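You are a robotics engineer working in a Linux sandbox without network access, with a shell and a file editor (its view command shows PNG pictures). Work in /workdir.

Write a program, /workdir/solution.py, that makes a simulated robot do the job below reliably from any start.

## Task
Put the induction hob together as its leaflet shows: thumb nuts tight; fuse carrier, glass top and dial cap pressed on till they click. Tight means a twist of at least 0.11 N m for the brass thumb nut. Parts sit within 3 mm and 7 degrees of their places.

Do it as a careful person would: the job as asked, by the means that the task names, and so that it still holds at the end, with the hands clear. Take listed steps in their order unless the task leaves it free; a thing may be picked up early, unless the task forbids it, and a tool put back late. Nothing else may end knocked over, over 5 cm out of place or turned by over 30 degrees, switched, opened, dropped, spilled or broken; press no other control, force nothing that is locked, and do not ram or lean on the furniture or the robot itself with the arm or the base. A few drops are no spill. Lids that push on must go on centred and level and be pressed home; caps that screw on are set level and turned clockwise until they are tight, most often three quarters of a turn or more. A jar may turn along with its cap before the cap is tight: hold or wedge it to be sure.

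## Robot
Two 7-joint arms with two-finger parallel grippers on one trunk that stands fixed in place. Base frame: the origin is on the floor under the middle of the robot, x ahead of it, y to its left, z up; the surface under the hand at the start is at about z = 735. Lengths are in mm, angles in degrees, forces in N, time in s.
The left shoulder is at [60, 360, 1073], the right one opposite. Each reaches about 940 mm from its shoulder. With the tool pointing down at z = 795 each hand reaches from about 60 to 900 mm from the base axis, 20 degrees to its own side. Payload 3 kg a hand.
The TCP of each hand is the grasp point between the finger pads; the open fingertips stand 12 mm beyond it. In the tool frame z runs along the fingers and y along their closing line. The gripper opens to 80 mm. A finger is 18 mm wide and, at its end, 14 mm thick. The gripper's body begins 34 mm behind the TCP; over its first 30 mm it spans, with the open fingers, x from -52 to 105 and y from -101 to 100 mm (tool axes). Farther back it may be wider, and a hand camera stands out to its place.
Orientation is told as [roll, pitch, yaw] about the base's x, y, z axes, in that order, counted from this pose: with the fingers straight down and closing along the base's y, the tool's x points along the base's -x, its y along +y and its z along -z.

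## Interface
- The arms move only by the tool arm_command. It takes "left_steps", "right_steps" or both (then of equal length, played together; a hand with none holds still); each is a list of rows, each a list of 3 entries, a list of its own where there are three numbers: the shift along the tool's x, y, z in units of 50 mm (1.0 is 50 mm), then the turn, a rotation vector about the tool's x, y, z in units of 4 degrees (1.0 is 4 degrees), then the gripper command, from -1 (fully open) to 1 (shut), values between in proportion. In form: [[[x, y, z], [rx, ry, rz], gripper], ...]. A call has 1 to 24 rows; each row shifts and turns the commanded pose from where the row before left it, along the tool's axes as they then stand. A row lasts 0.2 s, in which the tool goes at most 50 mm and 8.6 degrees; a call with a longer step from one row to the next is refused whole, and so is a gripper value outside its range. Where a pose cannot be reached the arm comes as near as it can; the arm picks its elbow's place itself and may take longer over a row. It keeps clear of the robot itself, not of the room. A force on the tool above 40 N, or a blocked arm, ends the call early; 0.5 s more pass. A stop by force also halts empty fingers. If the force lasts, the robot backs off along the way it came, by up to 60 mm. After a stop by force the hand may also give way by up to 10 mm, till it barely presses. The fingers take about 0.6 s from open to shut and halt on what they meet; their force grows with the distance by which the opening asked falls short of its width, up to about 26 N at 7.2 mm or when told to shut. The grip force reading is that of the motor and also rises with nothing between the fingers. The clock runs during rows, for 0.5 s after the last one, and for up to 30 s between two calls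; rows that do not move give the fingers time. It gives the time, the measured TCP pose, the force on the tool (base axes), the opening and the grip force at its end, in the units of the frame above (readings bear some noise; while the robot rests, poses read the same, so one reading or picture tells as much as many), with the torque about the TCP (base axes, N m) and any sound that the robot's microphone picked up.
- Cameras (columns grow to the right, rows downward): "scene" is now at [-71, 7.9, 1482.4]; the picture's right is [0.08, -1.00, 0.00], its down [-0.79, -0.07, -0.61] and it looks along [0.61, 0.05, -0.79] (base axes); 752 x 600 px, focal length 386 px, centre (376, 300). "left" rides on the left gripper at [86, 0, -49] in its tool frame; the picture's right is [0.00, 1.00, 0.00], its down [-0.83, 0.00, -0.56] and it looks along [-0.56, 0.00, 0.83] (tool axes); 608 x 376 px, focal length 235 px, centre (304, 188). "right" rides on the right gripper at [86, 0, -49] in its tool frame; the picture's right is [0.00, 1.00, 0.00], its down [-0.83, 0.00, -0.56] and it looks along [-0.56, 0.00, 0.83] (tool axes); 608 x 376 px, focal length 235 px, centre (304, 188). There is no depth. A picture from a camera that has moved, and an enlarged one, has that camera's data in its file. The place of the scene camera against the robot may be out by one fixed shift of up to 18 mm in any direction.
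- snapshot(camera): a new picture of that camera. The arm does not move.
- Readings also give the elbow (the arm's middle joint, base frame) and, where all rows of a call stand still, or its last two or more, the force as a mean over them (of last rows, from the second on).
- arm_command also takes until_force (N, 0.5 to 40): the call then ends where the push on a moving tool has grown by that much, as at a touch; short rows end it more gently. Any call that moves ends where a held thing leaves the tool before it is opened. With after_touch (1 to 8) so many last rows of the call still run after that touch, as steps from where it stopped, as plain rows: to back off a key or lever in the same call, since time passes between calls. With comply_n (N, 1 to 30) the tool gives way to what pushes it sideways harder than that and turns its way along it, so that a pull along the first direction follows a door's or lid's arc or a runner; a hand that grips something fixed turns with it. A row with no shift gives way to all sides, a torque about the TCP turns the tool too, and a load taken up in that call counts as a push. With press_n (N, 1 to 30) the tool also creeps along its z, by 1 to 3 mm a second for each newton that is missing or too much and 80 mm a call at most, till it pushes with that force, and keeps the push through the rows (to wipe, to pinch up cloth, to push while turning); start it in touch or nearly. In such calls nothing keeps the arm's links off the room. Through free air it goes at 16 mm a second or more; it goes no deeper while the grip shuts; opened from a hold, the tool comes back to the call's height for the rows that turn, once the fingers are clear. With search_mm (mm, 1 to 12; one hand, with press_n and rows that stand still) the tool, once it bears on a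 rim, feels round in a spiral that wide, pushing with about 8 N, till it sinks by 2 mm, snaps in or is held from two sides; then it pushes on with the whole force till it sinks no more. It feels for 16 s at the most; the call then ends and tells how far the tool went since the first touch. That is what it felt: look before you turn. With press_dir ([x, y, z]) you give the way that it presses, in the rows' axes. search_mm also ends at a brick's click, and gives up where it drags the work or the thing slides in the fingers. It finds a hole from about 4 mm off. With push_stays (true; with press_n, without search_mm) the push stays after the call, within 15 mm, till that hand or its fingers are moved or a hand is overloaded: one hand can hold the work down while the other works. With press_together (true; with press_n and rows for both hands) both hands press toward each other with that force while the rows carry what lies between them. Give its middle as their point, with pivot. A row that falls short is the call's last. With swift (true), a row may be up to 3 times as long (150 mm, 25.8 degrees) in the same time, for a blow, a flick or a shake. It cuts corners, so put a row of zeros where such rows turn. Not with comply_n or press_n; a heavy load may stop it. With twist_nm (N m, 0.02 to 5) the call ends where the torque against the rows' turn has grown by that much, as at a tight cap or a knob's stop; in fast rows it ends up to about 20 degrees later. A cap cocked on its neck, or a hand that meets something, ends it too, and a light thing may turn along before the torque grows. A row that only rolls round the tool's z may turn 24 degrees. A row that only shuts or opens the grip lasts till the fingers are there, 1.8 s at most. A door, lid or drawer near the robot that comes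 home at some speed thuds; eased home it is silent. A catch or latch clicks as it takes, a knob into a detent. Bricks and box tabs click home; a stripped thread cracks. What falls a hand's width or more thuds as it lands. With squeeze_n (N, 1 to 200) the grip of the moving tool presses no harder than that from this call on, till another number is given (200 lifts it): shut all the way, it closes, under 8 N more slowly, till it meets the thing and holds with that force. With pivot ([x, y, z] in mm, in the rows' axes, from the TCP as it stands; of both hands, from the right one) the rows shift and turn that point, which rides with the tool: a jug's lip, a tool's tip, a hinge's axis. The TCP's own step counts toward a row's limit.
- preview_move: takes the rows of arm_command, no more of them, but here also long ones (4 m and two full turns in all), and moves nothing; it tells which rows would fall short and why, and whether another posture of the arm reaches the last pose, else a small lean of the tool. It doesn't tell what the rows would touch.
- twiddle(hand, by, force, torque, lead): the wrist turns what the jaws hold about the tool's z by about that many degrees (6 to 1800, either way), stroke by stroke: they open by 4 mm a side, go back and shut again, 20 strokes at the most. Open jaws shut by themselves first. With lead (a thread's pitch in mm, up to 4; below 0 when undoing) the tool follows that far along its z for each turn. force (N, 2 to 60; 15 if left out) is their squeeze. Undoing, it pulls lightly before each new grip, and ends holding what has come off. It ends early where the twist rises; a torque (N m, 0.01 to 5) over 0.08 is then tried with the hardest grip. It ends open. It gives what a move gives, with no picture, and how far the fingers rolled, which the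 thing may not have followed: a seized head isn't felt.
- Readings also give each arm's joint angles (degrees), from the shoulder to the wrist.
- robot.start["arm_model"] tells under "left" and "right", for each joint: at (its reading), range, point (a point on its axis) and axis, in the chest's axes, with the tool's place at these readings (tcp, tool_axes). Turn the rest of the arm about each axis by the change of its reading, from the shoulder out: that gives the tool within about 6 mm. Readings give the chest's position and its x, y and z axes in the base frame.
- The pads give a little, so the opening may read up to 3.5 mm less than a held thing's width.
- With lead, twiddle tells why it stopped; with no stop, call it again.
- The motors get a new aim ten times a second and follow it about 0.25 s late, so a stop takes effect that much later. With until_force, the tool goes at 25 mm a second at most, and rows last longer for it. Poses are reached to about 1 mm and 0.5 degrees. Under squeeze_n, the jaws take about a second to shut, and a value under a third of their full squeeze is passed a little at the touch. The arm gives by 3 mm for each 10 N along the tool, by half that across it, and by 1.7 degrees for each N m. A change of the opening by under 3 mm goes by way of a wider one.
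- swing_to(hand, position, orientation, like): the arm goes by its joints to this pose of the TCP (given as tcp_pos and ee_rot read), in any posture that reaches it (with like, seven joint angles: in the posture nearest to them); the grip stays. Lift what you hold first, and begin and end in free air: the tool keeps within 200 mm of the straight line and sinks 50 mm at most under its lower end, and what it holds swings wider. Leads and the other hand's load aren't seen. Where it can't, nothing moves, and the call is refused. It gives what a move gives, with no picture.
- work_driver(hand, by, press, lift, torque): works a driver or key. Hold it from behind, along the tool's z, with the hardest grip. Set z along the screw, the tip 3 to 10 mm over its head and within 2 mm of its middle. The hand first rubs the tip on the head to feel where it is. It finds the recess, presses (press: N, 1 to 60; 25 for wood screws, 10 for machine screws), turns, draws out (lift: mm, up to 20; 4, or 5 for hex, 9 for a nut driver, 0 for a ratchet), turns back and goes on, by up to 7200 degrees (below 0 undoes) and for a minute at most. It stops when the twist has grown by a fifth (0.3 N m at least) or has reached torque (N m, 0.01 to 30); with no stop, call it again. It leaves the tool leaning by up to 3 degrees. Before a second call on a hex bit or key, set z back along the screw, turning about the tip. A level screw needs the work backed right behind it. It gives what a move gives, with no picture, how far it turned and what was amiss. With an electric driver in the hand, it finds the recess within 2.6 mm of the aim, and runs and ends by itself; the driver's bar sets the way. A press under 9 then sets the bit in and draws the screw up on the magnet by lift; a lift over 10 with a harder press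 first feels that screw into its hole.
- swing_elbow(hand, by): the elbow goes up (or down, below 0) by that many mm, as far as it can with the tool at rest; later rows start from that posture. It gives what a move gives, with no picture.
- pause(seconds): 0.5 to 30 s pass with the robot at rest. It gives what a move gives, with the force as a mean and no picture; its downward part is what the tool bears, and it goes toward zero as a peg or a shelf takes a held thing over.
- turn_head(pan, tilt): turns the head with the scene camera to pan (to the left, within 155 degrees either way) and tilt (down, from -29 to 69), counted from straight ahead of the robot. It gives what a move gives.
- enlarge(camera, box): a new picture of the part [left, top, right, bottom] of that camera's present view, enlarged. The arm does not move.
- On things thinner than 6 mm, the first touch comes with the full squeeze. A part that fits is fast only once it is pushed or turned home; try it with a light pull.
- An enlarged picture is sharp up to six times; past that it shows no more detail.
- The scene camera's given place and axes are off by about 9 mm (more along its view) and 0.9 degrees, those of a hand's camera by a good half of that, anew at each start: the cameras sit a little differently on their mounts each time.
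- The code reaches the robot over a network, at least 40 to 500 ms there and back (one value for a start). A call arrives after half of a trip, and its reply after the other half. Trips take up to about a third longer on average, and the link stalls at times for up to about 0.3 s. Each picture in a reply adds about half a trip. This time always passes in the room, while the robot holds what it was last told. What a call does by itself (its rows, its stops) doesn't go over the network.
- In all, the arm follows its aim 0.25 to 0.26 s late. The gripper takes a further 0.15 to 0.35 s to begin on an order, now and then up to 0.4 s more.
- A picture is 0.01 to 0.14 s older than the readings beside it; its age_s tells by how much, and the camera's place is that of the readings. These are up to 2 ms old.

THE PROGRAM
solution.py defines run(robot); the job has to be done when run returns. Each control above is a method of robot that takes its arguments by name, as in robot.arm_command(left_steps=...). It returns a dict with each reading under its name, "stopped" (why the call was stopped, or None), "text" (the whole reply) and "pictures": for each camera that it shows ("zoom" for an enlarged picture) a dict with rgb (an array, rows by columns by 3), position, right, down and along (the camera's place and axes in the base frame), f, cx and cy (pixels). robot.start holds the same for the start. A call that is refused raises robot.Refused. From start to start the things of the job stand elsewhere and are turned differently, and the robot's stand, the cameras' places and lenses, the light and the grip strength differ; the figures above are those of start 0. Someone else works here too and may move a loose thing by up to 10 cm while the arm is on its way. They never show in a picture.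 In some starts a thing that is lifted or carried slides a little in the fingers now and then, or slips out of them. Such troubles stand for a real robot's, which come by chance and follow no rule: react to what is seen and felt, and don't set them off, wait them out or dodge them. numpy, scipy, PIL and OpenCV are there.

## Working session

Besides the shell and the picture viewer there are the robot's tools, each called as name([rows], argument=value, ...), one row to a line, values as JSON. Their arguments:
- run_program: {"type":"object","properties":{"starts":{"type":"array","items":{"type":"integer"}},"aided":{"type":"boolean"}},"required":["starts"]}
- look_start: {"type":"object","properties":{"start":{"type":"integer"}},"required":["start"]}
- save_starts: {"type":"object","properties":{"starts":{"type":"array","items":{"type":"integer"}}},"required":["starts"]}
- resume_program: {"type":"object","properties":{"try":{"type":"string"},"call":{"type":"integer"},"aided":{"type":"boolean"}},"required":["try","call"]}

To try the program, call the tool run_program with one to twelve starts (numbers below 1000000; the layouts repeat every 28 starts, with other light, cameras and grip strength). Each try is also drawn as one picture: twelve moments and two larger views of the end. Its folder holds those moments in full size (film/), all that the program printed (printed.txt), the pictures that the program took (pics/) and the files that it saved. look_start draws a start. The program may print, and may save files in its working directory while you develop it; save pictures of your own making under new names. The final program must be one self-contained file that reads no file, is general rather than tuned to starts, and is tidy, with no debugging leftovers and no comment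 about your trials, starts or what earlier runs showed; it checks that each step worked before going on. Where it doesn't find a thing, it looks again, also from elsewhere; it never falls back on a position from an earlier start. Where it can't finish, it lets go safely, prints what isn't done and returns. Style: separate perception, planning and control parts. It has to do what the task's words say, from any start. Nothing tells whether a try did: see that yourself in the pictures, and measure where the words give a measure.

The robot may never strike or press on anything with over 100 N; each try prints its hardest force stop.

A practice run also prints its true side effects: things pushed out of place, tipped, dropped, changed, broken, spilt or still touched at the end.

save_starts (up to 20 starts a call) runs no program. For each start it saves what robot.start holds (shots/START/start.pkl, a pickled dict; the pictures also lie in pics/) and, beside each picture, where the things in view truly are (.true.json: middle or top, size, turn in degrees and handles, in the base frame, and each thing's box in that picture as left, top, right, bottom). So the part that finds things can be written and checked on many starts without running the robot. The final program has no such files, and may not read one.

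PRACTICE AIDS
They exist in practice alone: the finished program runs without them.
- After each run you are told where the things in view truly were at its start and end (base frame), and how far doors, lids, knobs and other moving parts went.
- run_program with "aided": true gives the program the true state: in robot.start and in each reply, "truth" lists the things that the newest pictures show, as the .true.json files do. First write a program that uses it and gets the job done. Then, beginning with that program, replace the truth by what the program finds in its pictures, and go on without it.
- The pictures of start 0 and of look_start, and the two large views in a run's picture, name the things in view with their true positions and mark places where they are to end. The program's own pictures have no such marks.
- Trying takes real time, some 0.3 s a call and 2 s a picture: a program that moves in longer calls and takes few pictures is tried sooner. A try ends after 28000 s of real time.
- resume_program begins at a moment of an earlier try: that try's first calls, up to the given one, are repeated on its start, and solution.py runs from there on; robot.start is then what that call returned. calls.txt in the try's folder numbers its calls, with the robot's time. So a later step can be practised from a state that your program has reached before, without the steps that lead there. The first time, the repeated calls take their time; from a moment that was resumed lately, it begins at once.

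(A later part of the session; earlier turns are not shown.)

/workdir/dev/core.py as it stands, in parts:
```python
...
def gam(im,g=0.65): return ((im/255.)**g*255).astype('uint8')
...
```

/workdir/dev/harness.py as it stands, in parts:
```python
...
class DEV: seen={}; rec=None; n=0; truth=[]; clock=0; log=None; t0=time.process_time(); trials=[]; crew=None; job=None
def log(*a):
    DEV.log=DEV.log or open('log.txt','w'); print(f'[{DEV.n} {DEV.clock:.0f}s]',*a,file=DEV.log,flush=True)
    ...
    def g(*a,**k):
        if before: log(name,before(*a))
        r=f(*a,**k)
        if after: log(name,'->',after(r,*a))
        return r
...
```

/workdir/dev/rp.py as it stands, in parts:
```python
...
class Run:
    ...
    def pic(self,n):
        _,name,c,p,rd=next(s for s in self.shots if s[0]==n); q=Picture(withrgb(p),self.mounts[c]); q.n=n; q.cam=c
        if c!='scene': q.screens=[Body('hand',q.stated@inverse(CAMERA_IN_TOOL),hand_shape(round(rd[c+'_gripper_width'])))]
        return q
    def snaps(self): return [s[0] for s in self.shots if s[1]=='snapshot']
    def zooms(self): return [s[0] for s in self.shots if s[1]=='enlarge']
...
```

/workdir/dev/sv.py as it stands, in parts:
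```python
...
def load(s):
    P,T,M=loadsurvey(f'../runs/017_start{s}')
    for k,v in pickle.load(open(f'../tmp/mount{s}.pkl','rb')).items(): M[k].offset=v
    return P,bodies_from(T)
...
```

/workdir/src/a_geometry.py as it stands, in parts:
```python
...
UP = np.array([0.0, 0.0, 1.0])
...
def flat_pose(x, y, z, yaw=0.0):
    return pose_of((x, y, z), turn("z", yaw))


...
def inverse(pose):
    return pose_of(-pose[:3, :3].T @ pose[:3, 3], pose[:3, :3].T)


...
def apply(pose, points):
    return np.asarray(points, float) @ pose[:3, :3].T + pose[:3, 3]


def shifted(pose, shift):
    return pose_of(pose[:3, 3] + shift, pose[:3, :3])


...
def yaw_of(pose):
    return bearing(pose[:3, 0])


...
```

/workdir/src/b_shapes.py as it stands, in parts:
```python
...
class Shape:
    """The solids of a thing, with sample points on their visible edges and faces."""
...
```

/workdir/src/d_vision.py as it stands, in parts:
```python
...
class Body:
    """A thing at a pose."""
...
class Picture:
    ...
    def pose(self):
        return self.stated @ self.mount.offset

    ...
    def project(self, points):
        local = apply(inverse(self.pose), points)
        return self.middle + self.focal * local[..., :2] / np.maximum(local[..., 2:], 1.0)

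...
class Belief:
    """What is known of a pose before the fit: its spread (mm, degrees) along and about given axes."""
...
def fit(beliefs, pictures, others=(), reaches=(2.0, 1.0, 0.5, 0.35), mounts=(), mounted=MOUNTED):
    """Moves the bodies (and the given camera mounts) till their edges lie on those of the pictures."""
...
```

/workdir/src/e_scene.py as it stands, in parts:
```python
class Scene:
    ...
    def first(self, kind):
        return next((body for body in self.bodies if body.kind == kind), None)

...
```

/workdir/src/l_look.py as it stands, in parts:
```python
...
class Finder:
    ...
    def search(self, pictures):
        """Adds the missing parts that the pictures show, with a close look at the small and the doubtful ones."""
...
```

```bash
cd /workdir && cat > dev/calx.py <<'E'
exec(open('/workdir/dev/rp.py').read())
np.set_printoptions(precision=2,suppress=True)
for s in sys.argv[1:]:
    R=Run(f'023_start{s}'); sc=R.scene; N=R.state['n']
    z=R.zooms(); ns=[n for n in R.snaps() if z[1]<n<z[2]-1]; old={c:R.mounts[c].offset.copy() for c in('left','right')}
    g0,b0=sc.first('glass').pose,sc.first('base').pose
    pics=[R.pic(n) for n in ns]; bias={}
    for c in old: bias[c]=np.median([np.array(sh[4][c+'_tcp_pos'])-R.pic(sh[0]).screens[0].pose[:3,3] for sh in R.shots if sh[0] in ns and sh[2]==c],0)
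    for p in pics: p.stated=shifted(p.stated,bias[p.cam])
    G=flat_pose(*g0[:2,3],763,yaw_of(g0))
    glass,base=Body('glass',G),Body('base',flat_pose(*b0[:2,3],735,yaw_of(b0)))
    M=[R.mounts[c] for c in old]
    fit(dict.fromkeys((glass, base), Belief((5, 5, 0.005, 0.01, 0.01, 2))), pics, [], (4,2, 1), M); G=glass.pose
    S=glass.shape.solids
    parts={'shell':Body('glass',G,Shape(S[:1],4.)),'pane':Body('glass',G,Shape(S[1:2],4.)),'ring':Body('glass',G,Shape(S[4:],4.)),'red':Body('glass',G,Shape(S[2:4],2.)),'base':base}
    for b in parts.values():
        if b.shape.solids[0].flat: b.hides=lambda p,e:np.zeros(len(p),bool)
    fit({b:Belief((.3,.3,2,.01,.01,.05)) for b in parts.values()},pics,[],(1.5,1,.7),M)
    o=[f'{k} {b.pose[2,3]-(735 if k=="base" else 763):.2f}' for k,b in parts.items()]
    for k,c in enumerate(old):
        p=R.pic(z[k]); f=p.screens[0]; p.screens=[]; t=f.pose
        fit({f:Belief((3,3,3,.01,.01,.01))},[p],[],(3,1.5,.7,.4)); o.append(f"{c[0]}f {(inverse(t)@f.pose)[:3,3]}")
    print(s,*o,flush=True)
E
(python3 dev/calx.py 0 1 2 > tmp/a.txt 2>&1 &  python3 dev/calx.py 4 5 10 > tmp/b.txt 2>&1; wait); cat tmp/a.txt tmp/b.txt
```

```text
Traceback (most recent call last):
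  File "/workdir/dev/calx.py", line 15, in <module>
    parts={'shell':Body('glass',G,Shape(S[:1],4.)),'pane':Body('glass',G,Shape(S[1:2],4.)),'ring':Body('glass',G,Shape(S[4:],4.)),'red':Body('glass',G,Shape(S[2:4],2.)),'base':base}
                                                                         ~~~~~^^^^^^^^^^^
  File "/workdir/src/b_shapes.py", line 107, in __init__
    parts = [self._true_edges(index, solid) for index, solid in enumerate(solids)]
             ~~~~~~~~~~~~~~~~^^^^^^^^^^^^^^
  File "/workdir/src/b_shapes.py", line 131, in _true_edges
    keep = self.gap(points + 0.3 * first) > 0
           ~~~~~~~~^^^^^^^^^^^^^^^^^^^^^^
  File "/workdir/src/b_shapes.py", line 122, in gap
    return np.min([solid.gap(points) for solid in self.bulk], axis=0)
           ~~~~~~^^^^^^^^^^^^^^^^^^^^^^^^^^^^^^^^^^^^^^^^^^^^^^^^^^^^
ValueError: zero-size array to reduction operation minimum which has no identity
Traceback (most recent call last):
  File "/workdir/dev/calx.py", line 15, in <module>
    parts={'shell':Body('glass',G,Shape(S[:1],4.)),'pane':Body('glass',G,Shape(S[1:2],4.)),'ring':Body('glass',G,Shape(S[4:],4.)),'red':Body('glass',G,Shape(S[2:4],2.)),'base':base}
                                                                         ~~~~~^^^^^^^^^^^
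  File "/workdir/src/b_shapes.py", line 107, in __init__
    parts = [self._true_edges(index, solid) for index, solid in enumerate(solids)]
             ~~~~~~~~~~~~~~~~^^^^^^^^^^^^^^
  File "/workdir/src/b_shapes.py", line 131, in _true_edges
    keep = self.gap(points + 0.3 * first) > 0
           ~~~~~~~~^^^^^^^^^^^^^^^^^^^^^^
  File "/workdir/src/b_shapes.py", line 122, in gap
    return np.min([solid.gap(points) for solid in self.bulk], axis=0)
           ~~~~~~^^^^^^^^^^^^^^^^^^^^^^^^^^^^^^^^^^^^^^^^^^^^^^^^^^^^
ValueError: zero-size array to reduction operation minimum which has no identity
```

```bash
cd /workdir && sed -i "s/Shape(S\[1:2\],4.)/Shape(S[1:2]+D,4.)/; s/Shape(S\[4:\],4.)/Shape(S[4:]+D,4.)/; s/Shape(S\[2:4\],2.)/Shape(S[2:4]+D,2.)/; s/    S=glass.shape.solids/    S=glass.shape.solids; D=[box(0,1,0,1,10,11,'grey')]/" dev/calx.py && (python3 dev/calx.py 0 1 2 > tmp/a.txt 2>&1 &  python3 dev/calx.py 4 5 10 > tmp/b.txt 2>&1; wait); cat tmp/a.txt tmp/b.txt | tail -20
```

```text
0 shell 0.66 pane 0.00 ring 1.34 red 0.00 base -0.62 lf [0.26 0.24 0.96] rf [0.14 0.16 0.78]
1 shell 0.84 pane 0.00 ring 1.64 red 0.00 base -1.51 lf [-0.05 -0.24  1.11] rf [0.44 0.25 1.13]
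2 shell 1.11 pane 0.00 ring 2.01 red 0.00 base -0.41 lf [0.03 0.47 0.96] rf [-0.89  0.15  1.23]
4 shell 0.48 pane 0.01 ring 1.35 red 0.01 base -1.03 lf [0.09 0.01 1.25] rf [-0.01  0.06  0.75]
5 shell 0.52 pane 0.01 ring 1.31 red 0.01 base -1.01 lf [-0.06  0.    1.02] rf [0.49 0.08 1.03]
10 shell 0.89 pane 0.00 ring 2.21 red 0.00 base -0.77 lf [0.53 0.56 0.57] rf [0.38 0.48 1.17]
```

```bash
cd /workdir && for s in 0 1 2 4 5 10; do grep -A3 -E "\] press " runs/023_start$s/log.txt | grep -E "press |until_force" | sed -E 's/\. arm_c//; s/stops so far.*//' | cut -c1-130 | sed "s/^/$s /"; done | head -40; python3 - <<'E'
import json
for s in (0,4,10):
    d=json.load(open(f'/workdir/runs/023_start{s}/s_14disp.json'))
    seen={}
    for t in d['truth']:
        if t['foot_top_z'][0]>790: seen.setdefault(t['name'],set()).add(tuple(t['foot_top_z']))
    print(s,{k[-10:]:sorted(v)[:2] for k,v in seen.items()})
E
```

```text
0 [567 923s] press sink 7
0 [926 4797s] press key board 7
0 [1123 5134s] press cap 29
0 [1126 5140s]    ('until_force', 4) r z 831.5 F [-0.1, -0.4, 0.7] w 0.0 TOUCH 
1 [363 593s] press fuse 29
1 [366 596s]    ('until_force', 4) r z 844.3 F [-0.8, 0.0, 0.3] w 0.2 TOUCH 
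1 [405 656s] press sink 7
1 [408 662s]    ('until_force', 4) l z 842.3 F [0.0, -0.2, 0.3] w 0.0 TOUCH 
1 [827 5602s] press key board 7
1 [830 5608s]    ('until_force', 4) r z 863.3 F [-0.3, -0.9, 0.3] w 0.0 TOUCH 
5 [446 780s] press fuse 29
5 [450 792s]    ('until_force', 4) l z 842.9 F [-1.3, 0.5, 0.3] w 0.0 TOUCH
10 [534 817s] press inlet 7
10 [537 823s]    ('until_force', 4) l z 842.3 F [-0.4, -0.4, 0.2] w 0.1 TOUCH
10 [981 2889s] press glass 29
10 [986 2902s]    ('until_force', 4) r z 823.8 F [1.0, 0.3, 0.7] w 0.0 TOUCH
0 {' thumb nut': [(809.0, 821.0), (836.0, 848.0)], 'eat sensor': [(840.0, 857.0), (840.0, 858.0)], 'hob base': [(794.0, 846.0), (799.0, 852.0)], 'air guide': [(801.0, 828.0), (804.0, 831.0)], ' fan rotor': [(802.0, 818.0), (805.0, 822.0)], 'an bracket': [(819.0, 831.0), (822.0, 835.0)], 'main board': [(806.0, 829.0), (807.0, 831.0)], 'se carrier': [(809.0, 828.0), (812.0, 831.0)], ' heat sink': [(802.0, 830.0), (803.0, 832.0)], 'ent grille': [(806.0, 830.0), (837.0, 861.0)], 'hob coil': [(832.0, 849.0), (832.0, 850.0)], ' key board': [(838.0, 873.0), (843.0, 880.0)], 'lay module': [(834.0, 852.0), (837.0, 856.0)]}
4 {' thumb nut': [(829.0, 842.0), (830.0, 844.0)], 'hob base': [(794.0, 846.0), (799.0, 852.0)], 'air guide': [(801.0, 828.0), (804.0, 831.0)], ' fan rotor': [(802.0, 818.0), (802.0, 819.0)], 'an bracket': [(819.0, 831.0), (822.0, 835.0)], 'main board': [(806.0, 829.0), (806.0, 830.0)], 'se carrier': [(808.0, 827.0), (814.0, 833.0)], ' heat sink': [(802.0, 830.0), (805.0, 833.0)], 'ent grille': [(806.0, 830.0), (838.0, 862.0)], 'ains inlet': [(809.0, 830.0), (813.0, 834.0)], 'hob coil': [(832.0, 849.0), (834.0, 852.0)], 'eat sensor': [(840.0, 857.0), (845.0, 862.0)], ' key board': [(838.0, 873.0), (840.0, 876.0)], 'lay module': [(834.0, 852.0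), (837.0, 855.0)]}
10 {'ains inlet': [(809.0, 830.0), (814.0, 834.0)], 'hob base': [(794.0, 846.0), (798.0, 851.0)], 'air guide': [(801.0, 828.0), (802.0, 829.0)], ' fan rotor': [(802.0, 818.0), (812.0, 830.0)], 'an bracket': [(819.0, 831.0), (821.0, 834.0)], 'main board': [(806.0, 829.0), (807.0, 831.0)], 'se carrier': [(809.0, 828.0), (812.0, 831.0)], ' heat sink': [(802.0, 830.0), (804.0, 834.0)], 'ent grille': [(806.0, 830.0), (809.0, 834.0)], 'hob coil': [(832.0, 849.0), (836.0, 854.0)], 'eat sensor': [(840.0, 856.0), (840.0, 857.0)], ' thumb nut': [(801.0, 813.0), (831.0, 852.0)], ' key board': [(838.0, 873.0), (841.0, 876.0)], 'lay module': [(834.0, 852.0), (834.0, 853.0)]}
```

```bash
cd /workdir && python3 - <<'E'
import json
for s in (0,4):
    d=json.load(open(f'/workdir/runs/023_start{s}/s_16cap.json'))
    for t in d['truth']:
        if 'cap' in t['name'] or ('glass top' in t['name'] and 770<t['foot_top_z'][0]<780): print(s,t['name'],t['centre'],t['foot_top_z'],t['tilt'])
E
awk '{n=substr($1,2)+0} n>=1047' runs/023_start4/log.txt | cut -c1-170 | sed -E 's/stops so far[^N]*N//' | head -40; ls runs/023_start4 | grep -v "^f\|^s_"; cat runs/023_start4/printed.txt | tail -5
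```

```text
0 hob dial cap [322.0, 223.0, 743.0] [735.0, 751.0] 0
0 hob glass top [457.0, 95.0, 790.0] [773.0, 807.0] 1
0 hob glass top [434.0, 74.0, 790.0] [774.0, 807.0] 0
0 hob glass top [411.0, 52.0, 791.0] [775.0, 807.0] 0
0 hob glass top [411.0, 53.0, 790.0] [774.0, 806.0] 0
0 hob glass top [479.0, 115.0, 801.0] [777.0, 824.0] 3
0 hob glass top [501.0, 135.0, 800.0] [775.0, 826.0] 4
0 hob glass top [502.0, 135.0, 800.0] [774.0, 826.0] 4
0 hob glass top [502.0, 135.0, 803.0] [773.0, 834.0] 5
0 hob glass top [457.0, 94.0, 790.0] [775.0, 806.0] 0
0 hob glass top [717.0, -167.0, 794.0] [778.0, 809.0] 0
0 hob glass top [717.0, -168.0, 793.0] [777.0, 808.0] 0
0 hob glass top [717.0, -168.0, 791.0] [775.0, 807.0] 0
0 hob glass top [717.0, -167.0, 789.0] [773.0, 805.0] 0
0 hob glass top [717.0, -167.0, 788.0] [772.0, 803.0] 0
0 hob glass top [716.0, -167.0, 789.0] [772.0, 805.0] 0
0 hob dial cap [322.0, 223.0, 757.0] [749.0, 764.0] 0
0 hob dial cap [590.0, -158.0, 835.0] [827.0, 843.0] 0
0 hob dial cap [599.0, -216.0, 844.0] [836.0, 852.0] 0
0 hob dial cap [598.0, -216.0, 845.0] [837.0, 853.0] 0
0 hob dial cap [598.0, -217.0, 838.0] [830.0, 846.0] 0
0 hob dial cap [598.0, -218.0, 833.0] [825.0, 841.0] 0
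0 hob dial cap [598.0, -217.0, 831.0] [823.0, 838.0] 0
0 hob dial cap [598.0, -217.0, 830.0] [823.0, 838.0] 0
0 hob dial cap [599.0, -218.0, 827.0] [819.0, 835.0] 0
0 hob dial cap [598.0, -218.0, 825.0] [817.0, 833.0] 0
0 hob dial cap [598.0, -219.0, 822.0] [814.0, 829.0] 0
0 hob dial cap [598.0, -215.0, 812.0] [805.0, 820.0] 0
0 hob dial cap [598.0, -215.0, 811.0] [803.0, 819.0] 0
0 hob dial cap [598.0, -214.0, 811.0] [803.0, 819.0] 0
0 hob dial cap [597.0, -215.0, 811.0] [803.0, 819.0] 0
0 hob glass top [717.0, -167.0, 787.0] [772.0, 803.0] 0
0 hob dial cap [598.0, -215.0, 825.0] [817.0, 833.0] 1
0 hob dial cap [597.0, -213.0, 849.0] [842.0, 857.0] 0
0 hob dial cap [597.0, -213.0, 844.0] [836.0, 852.0] 1
0 hob dial cap [596.0, -214.0, 845.0] [837.0, 853.0] 0
0 hob dial cap [597.0, -214.0, 837.0] [829.0, 845.0] 0
0 hob dial cap [596.0, -214.0, 832.0] [824.0, 840.0] 1
0 hob dial cap [596.0, -213.0, 830.0] [823.0, 838.0] 0
0 hob dial cap [597.0, -213.0, 830.0] [822.0, 838.0] 0
0 hob dial cap [596.0, -213.0, 827.0] [819.0, 835.0] 0
0 hob dial cap [596.0, -214.0, 824.0] [816.0, 832.0] 0
0 hob dial cap [595.0, -213.0, 824.0] [816.0, 832.0] 0
0 hob dial cap [596.0, -213.0, 824.0] [816.0, 832.0] 0
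0 hob dial cap [596.0, -213.0, 819.0] [811.0, 827.0] 0
0 hob dial cap [596.0, -214.0, 815.0] [807.0, 822.0] 0
0 hob dial cap [597.0, -214.0, 813.0] [805.0, 820.0] 0
0 hob dial cap [597.0, -214.0, 811.0] [804.0, 819.0] 0
4 hob dial cap [388.0, 191.0, 743.0] [735.0, 751.0] 0
4 hob glass top [492.0, 31.0, 788.0] [771.0, 805.0] 0
4 hob glass top [492.0, 30.0, 791.0] [774.0, 808.0] 0
4 hob glass top [470.0, 10.0, 791.0] [775.0, 807.0] 0
4 hob glass top [449.0, -10.0, 791.0] [775.0, 808.0] 0
4 hob glass top [447.0, -9.0, 790.0] [774.0, 806.0] 0
4 hob glass top [493.0, 33.0, 797.0] [778.0, 817.0] 1
4 hob glass top [515.0, 53.0, 795.0] [776.0, 815.0] 1
4 hob glass top [537.0, 74.0, 796.0] [775.0, 818.0] 2
4 hob glass top [537.0, 75.0, 795.0] [773.0, 817.0] 2
4 hob glass top [537.0, 76.0, 800.0] [775.0, 824.0] 3
4 hob glass top [514.0, 54.0, 798.0] [779.0, 818.0] 1
4 hob glass top [492.0, 32.0, 790.0] [773.0, 806.0] 0
4 hob glass top [665.0, 341.0, 795.0] [778.0, 812.0] 0
4 hob glass top [665.0, 340.0, 793.0] [777.0, 810.0] 0
4 hob glass top [665.0, 341.0, 792.0] [775.0, 808.0] 0
4 hob glass top [665.0, 340.0, 790.0] [774.0, 806.0] 0
4 hob glass top [665.0, 340.0, 789.0] [773.0, 804.0] 0
4 hob glass top [665.0, 340.0, 788.0] [772.0, 803.0] 0
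4 hob glass top [663.0, 340.0, 788.0] [772.0, 803.0] 0
4 hob dial cap [388.0, 191.0, 757.0] [749.0, 765.0] 0
4 hob dial cap [547.0, 293.0, 847.0] [840.0, 855.0] 0
4 hob dial cap [546.0, 292.0, 846.0] [838.0, 854.0] 1
4 hob dial cap [546.0, 293.0, 846.0] [838.0, 854.0] 1
4 hob dial cap [546.0, 293.0, 839.0] [832.0, 847.0] 0
4 hob dial cap [547.0, 293.0, 833.0] [825.0, 841.0] 0
4 hob dial cap [547.0, 293.0, 830.0] [822.0, 838.0] 1
4 hob dial cap [547.0, 294.0, 830.0] [822.0, 838.0] 1
4 hob dial cap [548.0, 294.0, 828.0] [820.0, 836.0] 0
4 hob dial cap [549.0, 294.0, 825.0] [817.0, 833.0] 0
4 hob dial cap [548.0, 294.0, 825.0] [817.0, 833.0] 0
4 hob dial cap [549.0, 295.0, 824.0] [816.0, 832.0] 0
4 hob dial cap [549.0, 294.0, 822.0] [814.0, 830.0] 0
4 hob dial cap [545.0, 291.0, 811.0] [803.0, 819.0] 1
4 hob dial cap [544.0, 291.0, 811.0] [804.0, 819.0] 0
[1047 5491s]   fit glass 0.92 d 2.1 -1.0 1.2 0.1 0.0 -1.0
[1047 5491s] STATE glass
[1047 5491s] close -> None
[1048 5497s]   . arm_c r z 1332.0 F [0.7, 0.4, -0.2] w 80.1  
[1049 5501s]   . arm_c l z 831.2 F [0.2, -0.6, 0.4] w 44.0  
[1050 5502s]   . arm_c l z 820.8 F [-0.4, 0.2, -0.2] w 44.0  
[1052 5502s]   fit cap 0.84 d 0.7 -0.5 -0.6 0.0 0.0 -0.0
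[1052 5502s] grasp cap left lean 0 skew 0 handle 32.4 open 44 vs truth [-0.6 -1.3 -0.4] yaw -0.0 tilt 0
[1053 5504s]   . arm_c l z 771.7 F [-0.3, 0.1, 0.4] w 44.0  
[1054 5504s]   . arm_c l z 764.7 F [-0.2, -0.1, -0.9] w 44.0  
[1055 5506s]   . arm_c ('until_force', 6) l z 749.0 F [0.5, 0.2, 0.1] w 44.0  
[1056 5508s]   . arm_c l z 748.9 F [0.5, 0.1, 0.3] w 30.8  
[1057 5510s]   . arm_c l z 763.3 F [0.7, 0.6, -0.8] w 30.8  
[1059 5510s]   held cap 0.85/0.85 d 0.4 -0.8 -0.3 0.5 0.2 0.0 w 30.8
[1060 5513s]   . arm_c l z 853.3 F [0.4, -0.4, 0.5] w 30.8  
[1061 5514s]   . arm_c l z 852.2 F [-0.3, -0.1, -0.3] w 30.8  
[1063 5514s]   held cap 0.92 d -0.0 -0.7 -0.2 -0.5 0.1 -0.0 w 30.8
[1063 5514s]   fit glass 0.95 d 0.6 0.6 -1.6 -0.2 -0.1 -0.1
[1063 5514s]   fit shaft 0.83 d -0.8 0.6 -0.1 -0.0 0.0 -0.0
[1064 5515s]   . arm_c l z 845.4 F [-0.1, -0.1, -0.8] w 30.8  
[1065 5516s]   . arm_c l z 839.2 F [-0.1, -0.4, -0.2] w 30.8  
[1066 5517s]   . arm_c l z 836.4 F [0.1, -0.5, 0.2] w 30.8  
[1068 5517s]   held cap 0.88/0.87 d -0.2 -0.0 -0.1 -0.1 0.1 -0.0 w 30.8
[1068 5517s]   fit glass 0.94 d -0.2 -0.2 0.3 -0.0 -0.0 0.0
[1068 5517s]   fit shaft 0.57 d -1.6 0.0 -0.2 -0.0 -0.0 0.0
[1069 5518s]   . arm_c l z 834.4 F [0.4, -0.2, 0.8] w 30.8  
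[1070 5519s]   . arm_c l z 831.3 F [-0.2, -0.3, -0.6] w 30.8  
[1071 5520s]   . arm_c l z 831.3 F [-0.3, -0.5, -0.2] w 30.8  
[1072 5521s]   . arm_c l z 830.2 F [-0.1, 0.0, 0.0] w 30.8  
[1073 5523s]   . arm_c ('until_force', 4) l z 827.8 F [-0.5, 0.8, 0.2] w 30.8 TOUCH 
[1074 5531s]   . arm_c ('press_n', 8) ('press_dir', [0.003490651415223732, -0.003490630148980776, 0.9999878153526972]) ('search_mm', 3) l z 817.3 F [-0.1, -0.6, 1.1] w 30
[1074 5531s] lower -> True -2.4 of 9.5 xy [-3.8 -2.6]
[1075 5532s]   . arm_c l z 817.2 F [0.2, -0.4, -0.2] w 37.0  
[1076 5533s]   . arm_c l z 838.7 F [0.0, -0.4, -1.1] w 37.0  
[1077 5534s]   . arm_c l z 861.2 F [0.4, -0.3, -0.9] w 37.0  
[1079 5534s]   fit glass 0.96 d 0.4 -0.4 -0.8 0.3 -0.3 0.1
[1079 5534s]   FIT-FAIL shaft 0.00 d 0.0 0.0 0.0 0.0 0.0 0.0
[1079 5534s]   fit cap 0.83/0.83/0.82 d 0.2 -1.4 0.2 -2.0 -1.7 0.1
[1079 5534s] error -> cap 1.4 mm 2.6 deg vs truth [ 1.4 -0.1  1.2] yaw -0.4 tilt 0
[1079 5534s] STATE 16cap
calls.txt
log.txt
pics
printed.txt
replies.jsonl
solution.py
```

```bash
cd /workdir && awk '{n=substr($1,2)+0} n>=935 && n<=1000' runs/023_start0/log.txt | cut -c1-150 | sed -E 's/stops so far[^N]*N//; s/ [0-9]+s\]/]/' | head -60
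```

```text
[935]   . arm_c l z 831.4 F [-1.0, -0.8, 0.6] w 49.7  
[937]   fit display 0.92/0.92/0.80/0.92 d -0.5 -0.8 -1.1 0.3 -1.1 -0.1
[937] grasp display left lean 0 skew 0 handle 37.6 open 50 vs truth [ 0.3  0.  -1. ] yaw -0.2 tilt 0
[938]   . arm_c l z 775.3 F [0.5, 0.4, 0.4] w 49.7  
[939]   . arm_c l z 767.8 F [0.4, -0.4, -0.1] w 49.7  
[940]   . arm_c ('until_force', 6) l z 759.4 F [-0.9, 0.1, 0.2] w 49.7  
[941]   . arm_c l z 759.4 F [0.5, -0.1, 0.9] w 36.9  
[942]   . arm_c l z 773.0 F [0.4, -0.9, -0.7] w 36.9  
[944]   held display 0.98 d -0.7 -0.3 0.4 -0.1 0.9 -0.0 w 36.9
[945]   . arm_c l z 894.1 F [0.1, -0.1, -0.2] w 36.9  
[946]   . arm_c l z 886.9 F [-0.2, -0.9, 0.1] w 36.9  
[947]   . arm_c l z 888.0 F [0.7, 1.0, 0.2] w 36.9  
[949]   held display 0.94 d 0.0 -0.0 0.2 -0.2 0.4 0.2 w 36.9
[949]   fit base 0.78 d 0.1 -0.4 0.3 -0.1 0.1 -0.0
[949]   fit key board 0.90 d -0.2 0.5 -0.5 0.1 -0.4 -0.0
[950]   . arm_c l z 880.8 F [-0.2, 0.0, 0.8] w 36.9  
[951]   . arm_c l z 874.8 F [0.4, 0.2, -0.1] w 36.9  
[952]   . arm_c l z 873.1 F [0.0, -0.2, 0.5] w 36.9  
[954]   held display 0.96 d -0.0 -0.0 -0.0 -0.1 0.2 0.2 w 36.9
[954]   fit base 0.75 d 0.1 0.4 0.3 -0.1 0.1 -0.0
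[954]   fit key board 0.87 d -0.1 -0.1 -0.0 0.0 -0.1 -0.0
[955]   . arm_c l z 868.9 F [-0.6, -0.5, -0.3] w 36.9  
[956]   . arm_c l z 867.8 F [-0.8, -0.5, 0.1] w 36.9  
[957]   . arm_c l z 866.9 F [0.4, -0.5, 0.1] w 36.9  
[958]   . arm_c l z 865.9 F [0.2, -0.2, 0.2] w 36.9  
[959]   . arm_c ('until_force', 4) l z 863.0 F [-0.2, 0.9, 2.9] w 36.9  
[960]   . arm_c ('until_force', 6) l z 862.9 F [-0.5, -0.5, 0.1] w 36.9 TOUCH 
[961]   . arm_c ('press_n', 8) ('press_dir', [-0.019197442399689665, 0.01570442264363862, 0.9996923673384428]) ('search_mm', 3) l z 862.9 F [3.9
[961] lower -> False 3.9 of 5.8 xy [-2.4 -0.6]
[962]   . arm_c l z 868.9 F [-0.3, -0.3, -0.3] w 36.9  
[964]   held display 0.97 d -0.0 -0.0 0.0 -0.0 -0.0 0.1 w 36.9
[964]   fit base 0.73 d 1.6 -0.1 -0.1 0.1 -0.0 -0.2
[964]   fit key board 0.90 d 0.5 -0.6 -0.0 -0.0 0.0 0.2
[965]   . arm_c l z 868.1 F [-0.1, 0.0, 0.2] w 36.9  
[966]   . arm_c ('until_force', 4) l z 863.2 F [0.0, -0.7, 0.5] w 36.9 TOUCH 
[967]   . arm_c ('press_n', 8) ('press_dir', [-0.019197442399689672, 0.0052349989067539396, 0.9998020068952438]) ('search_mm', 3) l z 864.2 F [-
[967] lower -> False 5.4 of 5.8 xy [-0.6  2. ]
[968]   . arm_c l z 869.4 F [-0.8, -0.1, 0.1] w 36.9  
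[970]   held display 0.96 d -0.1 0.0 -0.0 -0.1 0.0 0.0 w 36.9
[970]   fit base 0.71 d 0.6 0.3 -0.1 -0.0 0.0 -0.0
[970]   fit key board 0.87 d -0.1 0.9 -0.1 0.0 0.0 -0.0
[971]   . arm_c l z 869.0 F [0.7, -0.4, 0.4] w 36.9  
[972]   . arm_c l z 867.0 F [0.7, 0.1, 0.4] w 36.9  
[973]   . arm_c l z 867.0 F [-0.2, 0.0, 0.6] w 36.9  
[974]   . arm_c l z 865.9 F [-1.0, -0.6, -1.1] w 36.9  
[975]   . arm_c ('until_force', 4) l z 863.2 F [-0.9, -0.7, 1.2] w 36.9 TOUCH 
[976]   . arm_c ('press_n', 8) ('press_dir', [-0.019197442399689665, 0.006979973736312989, 0.9997913473180045]) ('search_mm', 3) l z 863.9 F [-3
[976] lower -> False 5.1 of 5.8 xy [-3.6  3.9]
[977]   . arm_c l z 870.9 F [-0.8, -0.3, -0.4] w 36.9  
[979]   held display 0.96 d 0.0 -0.0 0.1 -0.0 0.2 0.0 w 36.9
[979]   fit base 0.59 d 0.1 -2.0 -1.4 0.3 -0.3 -1.2
[979]   fit key board 0.88 d -0.5 -0.6 1.0 -0.3 0.0 0.4
[980]   . arm_c l z 869.3 F [-0.5, 0.5, 0.0] w 36.9  
[981]   . arm_c l z 867.1 F [-0.6, -0.1, -0.1] w 36.9  
[982]   . arm_c l z 867.1 F [-0.1, 0.1, -1.0] w 36.9  
[983]   . arm_c l z 866.1 F [-0.2, -0.3, -0.6] w 36.9  
[984]   . arm_c ('until_force', 4) l z 864.0 F [0.0, -0.4, -0.6] w 36.9 TOUCH 
[985]   . arm_c ('press_n', 8) ('press_dir', [-0.020942419883356957, -8.673617379884035e-19, 0.9997806834748455]) ('search_mm', 3) l z 862.8 F [
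[985] lower -> False 4.1 of 5.8 xy [-3.5  0.7]
[986]   . arm_c l z 869.4 F [-0.1, 0.3, 0.2] w 36.9  
```

```bash
cd /workdir && cat dev/sh.py; ls runs/023_start4/f106*; python3 dev/sh.py 023_start4 1063_shaft 1068_shaft
```

```text
import sys,cv2,numpy as np,glob
# usage: sh.py RUN out name1 name2 ... : stack overlay jpgs
run=sys.argv[1]; ims=[cv2.imread(glob.glob(f'/workdir/runs/{run}/f{int(a.split("_")[0]):04d}_{a.split("_")[1]}*')[0]) for a in sys.argv[2:]]
w=max(i.shape[1] for i in ims); cv2.imwrite('/workdir/tmp/o.png',np.vstack([np.pad(i,((0,0),(0,w-i.shape[1]),(0,0))) for i in ims]))
runs/023_start4/f1063_cap.jpg
runs/023_start4/f1063_glass.jpg
runs/023_start4/f1063_shaft.jpg
runs/023_start4/f1068_cap.jpg
runs/023_start4/f1068_glass.jpg
runs/023_start4/f1068_shaft.jpg
```

View /workdir/tmp/o.png

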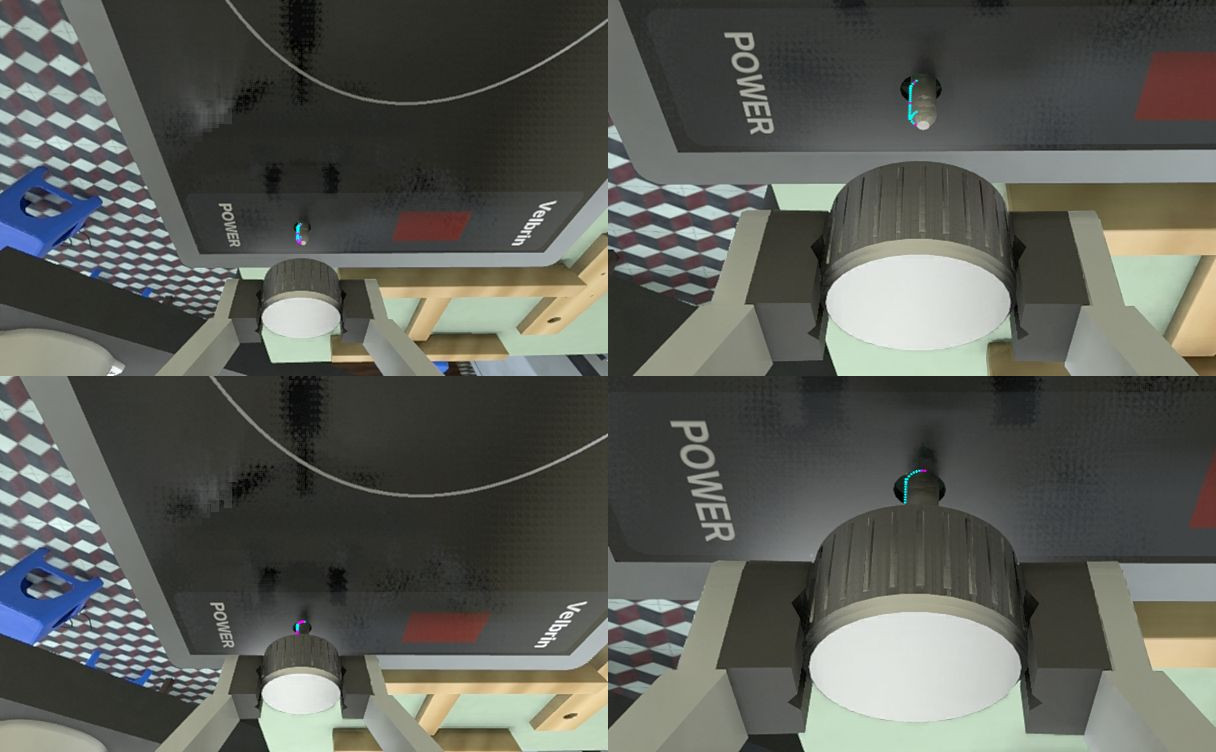

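```bash
cd /workdir && cat > dev/shaft.py <<'E'
exec(open('/workdir/dev/rp.py').read())
np.set_printoptions(precision=2,suppress=True)
ims=[]
for s,ns in((4,(1063,)),(0,None)):
    R=Run(f'023_start{s}','s_glass.json'); sc=R.scene; g=sc.first('glass')
    if ns is None: ns=[int(os.path.basename(f)[1:5]) for f in sorted(glob.glob(f'/workdir/runs/023_start{s}/f*_shaft.jpg'))]; ns=[ns[0],ns[-3]]
    for n in ns:
        P=[R.pic(n-1),R.pic(n)]
        fit({g:Belief((5,5,2,.3,.3,3))},P,[],(4,2,1,.5))
        hole=apply(g.pose,(121,-42,30.5)); p=P[1]; c=p.project(hole[None])[0]; k=6
        x0,y0=int(c[0])-35,int(c[1])-30
        im=cv2.resize(gam(p.rgb[y0:y0+90,x0:x0+70,::-1],.6),None,fx=k,fy=k,interpolation=cv2.INTER_CUBIC)
        for h in (0,5,10,15):
            q=(p.project((hole+h*UP)[None])[0]-(x0,y0)+.5)*k; cv2.circle(im,(int(q[0]),int(q[1])),2,(0,0,255),-1)
        ims.append(im); print(s,n,g.pose[2,3],(p.eye-hole).round(0))
cv2.imwrite('/workdir/tmp/o.png',np.hstack(ims))
E
python3 dev/shaft.py
```

```text
4 1063 772.0220413818769 [70. 60. 95.]
0 1107 771.8917042500307 [ 14. -86.  98.]
0 1147 773.2329277172624 [-55.  67.  94.]
```

View /workdir/tmp/o.png

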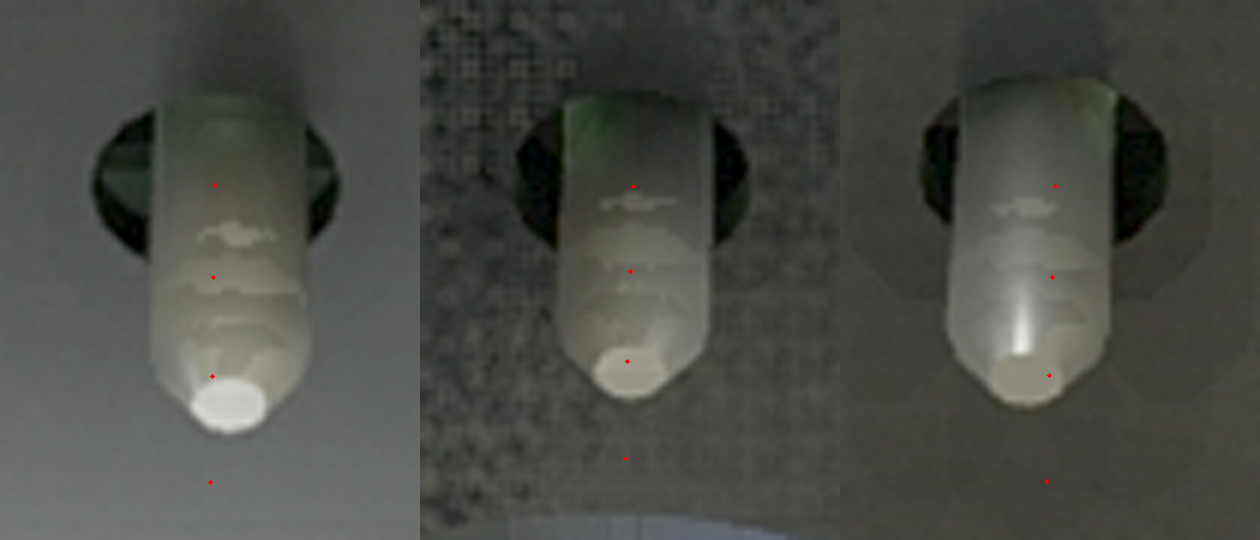

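```bash
cd /workdir && cat > dev/seats.py <<'E'
import re,sys,glob,collections
D=collections.defaultdict(list)
for f in sorted(glob.glob(f'/workdir/runs/{sys.argv[1]}_start*/log.txt')):
    s=re.search(r'start(\d+)',f)[1]; kind=None; srch=''; 
    for l in open(f):
        m=re.search(r'grasp ([a-z ]+?) (left|right) lean (\d+)',l)
        if m: kind=m[1]; tag=m[2][0]+m[3]
        if 'search_mm' in l: srch='S'
        m=re.search(r'lower -> (\w+) (\S+) of \S+ xy \[(.*)\]',l)
        if m:
            xy=[float(v) for v in m[3].split()]; D[kind].append(f"{s}{tag}:{'' if m[1]=='True' else 'X'}{srch}{m[2]}"+(f"({xy[0]:.0f},{xy[1]:.0f})" if max(map(abs,xy))>1 else '')); srch=''
for k,v in D.items(): print(k,*v)
E
python3 dev/seats.py 023; grep -h "error ->" runs/023_start*/log.txt | awk '{print $5,$6,$7,$8,$9,$10}' | sed -E 's/ vs.*//; s/ mm / /; s/ deg//; s/(main|key) board/\1/' | awk '{a[$1]=a[$1]" "$2"/"$3} END{for(k in a)print k,a[k]}'
```

```text
guide 0r10:0.1 1r10:3.3 10l19:1.1 2r0:0.3 4r19:-0.1 5r0:S0.6
rotor 0r0:-0.5 1r0:-0.5 10l0:-0.2 2r0:0.1 4l0:-0.2 5l0:-0.1
bracket 0l0:-0.1 1l28:-0.2 10l0:-0.2 2r0:-0.2 4l0:-0.2 5l0:-0.2
main board 0r0:0.8 1l0:0.2 10l0:0.5 2r0:0.1 4r0:0.4 5r0:0.3
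fuse 0r10:0.3 1r10:S1.0(-2,-2) 10r0:0.9 2r0:S0.6 4r0:S-0.6 5r0:S2.9(-6,-0)
sink 0l0:XS4.2(-5,3) 0l0:XS4.6(-5,6) 0l0:XS5.0(-10,-2) 0l0:XS4.9(-3,2) 0l0:XS5.6(-1,3) 0l0:XS6.7(-8,5) 0l0:S2.7(-6,-2) 1l0:S3.6(-7,4) 10l0:S3.4(-11,-3) 2r0:XS5.2(2,-2) 2r0:XS5.3(2,2) 2r0:XS4.8 2r0:XS5.3(3,-1) 2r0:XS5.6(1,-2) 2r0:XS4.9(-1,2) 2r0:XS4.8(1,3) 2r0:XS4.5(4,1) 2r0:XS4.6(2,2) 2r0:XS5.1(2,2) 2r0:XS4.8(0,-4) 2r0:XS4.4(-2,3) 2r0:XS4.5(1,-3) 2r0:XS4.5(3,-0) 2r0:XS4.5(4,3) 2r0:XS4.5(4,-1) 2r0:XS5.0(3,1) 2r0:XS4.8(2,-2) 4l0:S3.4(-2,9) 5r0:3.2
grille 0r28:S0.7 1r0:0.4(0,1) 10l0:S1.3 2r28:S-4.9(3,-1) 4r28:S-0.3(2,-2) 5r28:S0.1(-1,1)
coil 0l10:0.2 1r10:S-0.1 10l28:-0.2 2r10:S-0.1 4l28:0.4
sensor 0l0:S-0.5(2,-0) 1r19:-0.3 10r0:S0.3(2,2) 2r10:-1.0 4l10:-0.0
nut 0r0:4.0 0l0:3.9 0r0:4.0 1l0:4.2 1r0:4.9 1l0:S3.8(-2,-2) 10r0:4.2 10l0:S3.3(-5,1) 2r0:4.1 2r0:3.6 2r0:4.5 4r0:4.0 4r0:S6.6(-1,-4) 4l0:4.1
key board 0r0:S1.0(1,-2) 1r0:S2.8(1,-2) 1l0:0.4 10r10:0.4 2r0:0.3 4r0:0.0
display 0l0:XS3.9(-2,-1) 0l0:XS5.4(-1,2) 0l0:XS5.1(-4,4) 0l0:XS4.1(-4,1) 0l0:S3.3(3,0) 1r0:S-0.1 10r0:S1.4(1,-2) 2r0:1.2 4r19:-0.2
cap 0r0:S-2.3(-0,4) 0r0:-1.2(2,-0) 4l0:S-2.4(-4,-3)
inlet 1r28:S1.3(0,-3) 10l0:-0.2 2r0:S0.2(4,-0) 4l0:-0.3
rotor  0.5/0.5 0.3/0.8 0.6/0.9 0.6/0.5 0.5/0.3 0.5/0.4
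display  1.0/1.1 0.5/0.9 0.8/2.5 1.1/1.1 0.5/1.0
cap  3.6/0.5 3.4/0.1 1.5/0.8 1.4/2.6
guide  0.8/0.1 0.8/1.2 0.8/0.8 1.0/0.2 0.4/0.7 0.8/0.7
key  1.6/0.9 0.9/0.3 3.7/1.0 3.6/0.8 1.0/0.3 1.0/0.3 0.8/0.3 0.6/0.3
nut  0.6/0.8
sink  1.6/0.3 0.9/0.2 1.6/0.4 1.7/0.5 1.4/0.4 0.9/0.4 1.0/0.7
inlet  1.2/1.6 1.6/2.6 1.2/2.0 0.9/2.4 1.1/2.5
grille  1.1/0.1 0.5/0.4 0.7/0.3 0.4/0.6 1.1/0.4 0.9/0.3
main  0.7/0.6 0.8/0.7 0.5/0.5 0.8/0.5 0.7/0.6 0.7/0.3
sensor  0.5/0.5 1.3/0.9 1.3/0.1 0.3/0.5 0.4/0.3
bracket  0.4/0.2 0.5/0.2 0.7/0.1 0.5/0.3 0.4/0.2 0.7/0.2
coil  0.8/0.6 1.1/0.7 1.3/0.8 1.1/0.8 0.8/0.4
fuse  1.0/0.6 0.8/0.7 1.6/1.5 1.1/0.7 0.7/0.4 0.4/1.4
```

```bash
cd /workdir && cat > v.sh <<'E'
#!/bin/sh
# usage: v.sh RUN from to : compact view of a log's stretch
awk -v a=$2 -v b=$3 '{n=substr($1,2)+0} n>=a && n<=b' runs/$1/log.txt | sed -E "s/stops so far[^N]*N//; s/ [0-9]+s\]/]/; s/\('press_dir'[^)]*\)//; s/\('([a-z_]+)', ([^)]*)\)/\1=\2/g; s/  \. arm_c/./; s/ vs truth / T/; s/ tilt 0$//; s/ +/ /g; s/([a-z]):[0-9]+/\1/g" | grep -vE "${N:-zzzz}" | cut -c1-${W:-140}
E
chmod +x v.sh; N='^\[[0-9]+\] \. [lr] z.* w [0-9.]+ $|twidd' ./v.sh 023_start10 679 735; echo; ./v.sh 023_start10 846 862
```

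```text
[679] TROUBLE the nut does not come tight @ <module>:74 run run mount tighten
[679] GIVE UP g nut
[682] . l z 883.8 F [-0.3, -0.4, -0.9] w 29.5 left hand out of reach, approached as far as the arm can: row 2 (row 2: joint 2, 4 at its end 
[682] TROUBLE the left arm does not reach its goal @ mount seat fetch take travel move
[685] . l z 873.4 F [-0.1, 0.0, -0.5] w 29.5 left hand out of reach, approached as far as the arm can: row 3 (row 3: joint 2, 4 at its end (
[685] TROUBLE the left arm does not reach its goal @ mount seat fetch take travel move
[688] . l z 903.9 F [0.5, 0.1, -0.3] w 29.5 left hand out of reach, approached as far as the arm can: row 2 (row 2: joint 2, 4 at its end (1
[688] TROUBLE the left arm does not reach its goal @ mount seat fetch take travel move
[688] GIVE UP g nut
[692] fit nut 0.97 d 0.9 -0.1 -0.4 -0.0 -0.0 -0.0
[692] grasp nut left lean 0 skew 0 handle 18 open 30 T[ 1.7 0.1 -0.4] yaw -0.0
[695] . until_force=6 l z 751.8 F [-1.2, 0.4, 0.5] w 29.5 
[699] held nut 0.97 d 1.2 0.5 -0.2 0.1 0.2 -0.0 w 16.8
[704] held nut 0.46/0.69 d 6.4 -3.5 -3.4 5.8 13.2 0.9 w 16.9
[704] fit base 0.70 d 2.4 0.1 -1.1 0.4 0.1 -1.0
[709] held nut 0.73/0.75 d 0.0 0.0 0.3 0.0 -0.0 -0.0 w 16.9
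[709] fit base 0.79 d 1.2 -2.0 1.4 -0.4 -0.2 -0.1
[714] . until_force=4 l z 864.2 F [0.3, -0.3, -1.4] w 16.9 TOUCH
[715] . press_n=8 search_mm=3 l z 856.7 F [0.3, 0.4, 0.6] w 16.9 stopped in row 6 (left hand): it sank and bears again, or is held from two 
[715] lower -> True 3.3 of 10 xy [-5. 0.8]
[721] TROUBLE the nut does not come tight @ <module>:74 run run mount tighten
[727] fit base 0.74 d 0.4 -1.1 0.4 0.2 0.1 0.0

[846] . l z 780.8 F [6.7, 26.9, -5.6] w 52.6 r z 777.6 F [-6.6, -27.2, -5.2] w 51.6 
[848] fit base 0.73 d 1.6 1.0 -2.5 -0.4 -0.3 0.3
[849] . l z 774.2 F [6.6, 28.6, -5.1] w 52.9 r z 769.6 F [-5.8, -27.7, -5.3] w 51.6 
[850] . l z 771.9 F [7.9, 29.0, -5.4] w 52.9 r z 768.7 F [-6.8, -28.2, -5.5] w 51.6 
[851] . l z 771.6 F [7.1, 29.1, -4.1] w 52.9 r z 768.5 F [-7.7, -27.5, -6.3] w 51.6 
[852] . l z 771.7 F [6.8, 27.8, -2.2] w 52.4 r z 767.7 F [-6.7, -27.6, -4.3] w 51.9 
[853] . l z 771.6 F [5.4, 29.3, 4.0] w 52.6 r z 767.7 F [-9.3, -28.2, 1.6] w 52.2 
[854] . l z 771.4 F [2.1, 15.3, 1.6] w 52.5 r z 767.8 F [-1.5, -11.5, -1.6] w 52.2 
[855] . l z 837.1 F [1.8, 12.7, -5.1] w 52.3 r z 836.3 F [-1.8, -13.0, -6.2] w 52.2 
[857] FIT-FAIL base 0.12 d -7.1 -6.6 0.1 -0.0 0.0 -1.4
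[857] TROUBLE the base is not where it was @ run lower_base lay confirm
[859] find_again base [737. -60. 763.]
[860] . l z 891.3 F [0.7, 0.7, 0.9] w 79.3 stopped in row 2 (right hand): the held thing left the tool; the commanded pose is now the measur
[860] TROUBLE the left hand was stopped on its way @ find_again inspect view use park travel
[862] find_again base [737. -60. 763.]
```

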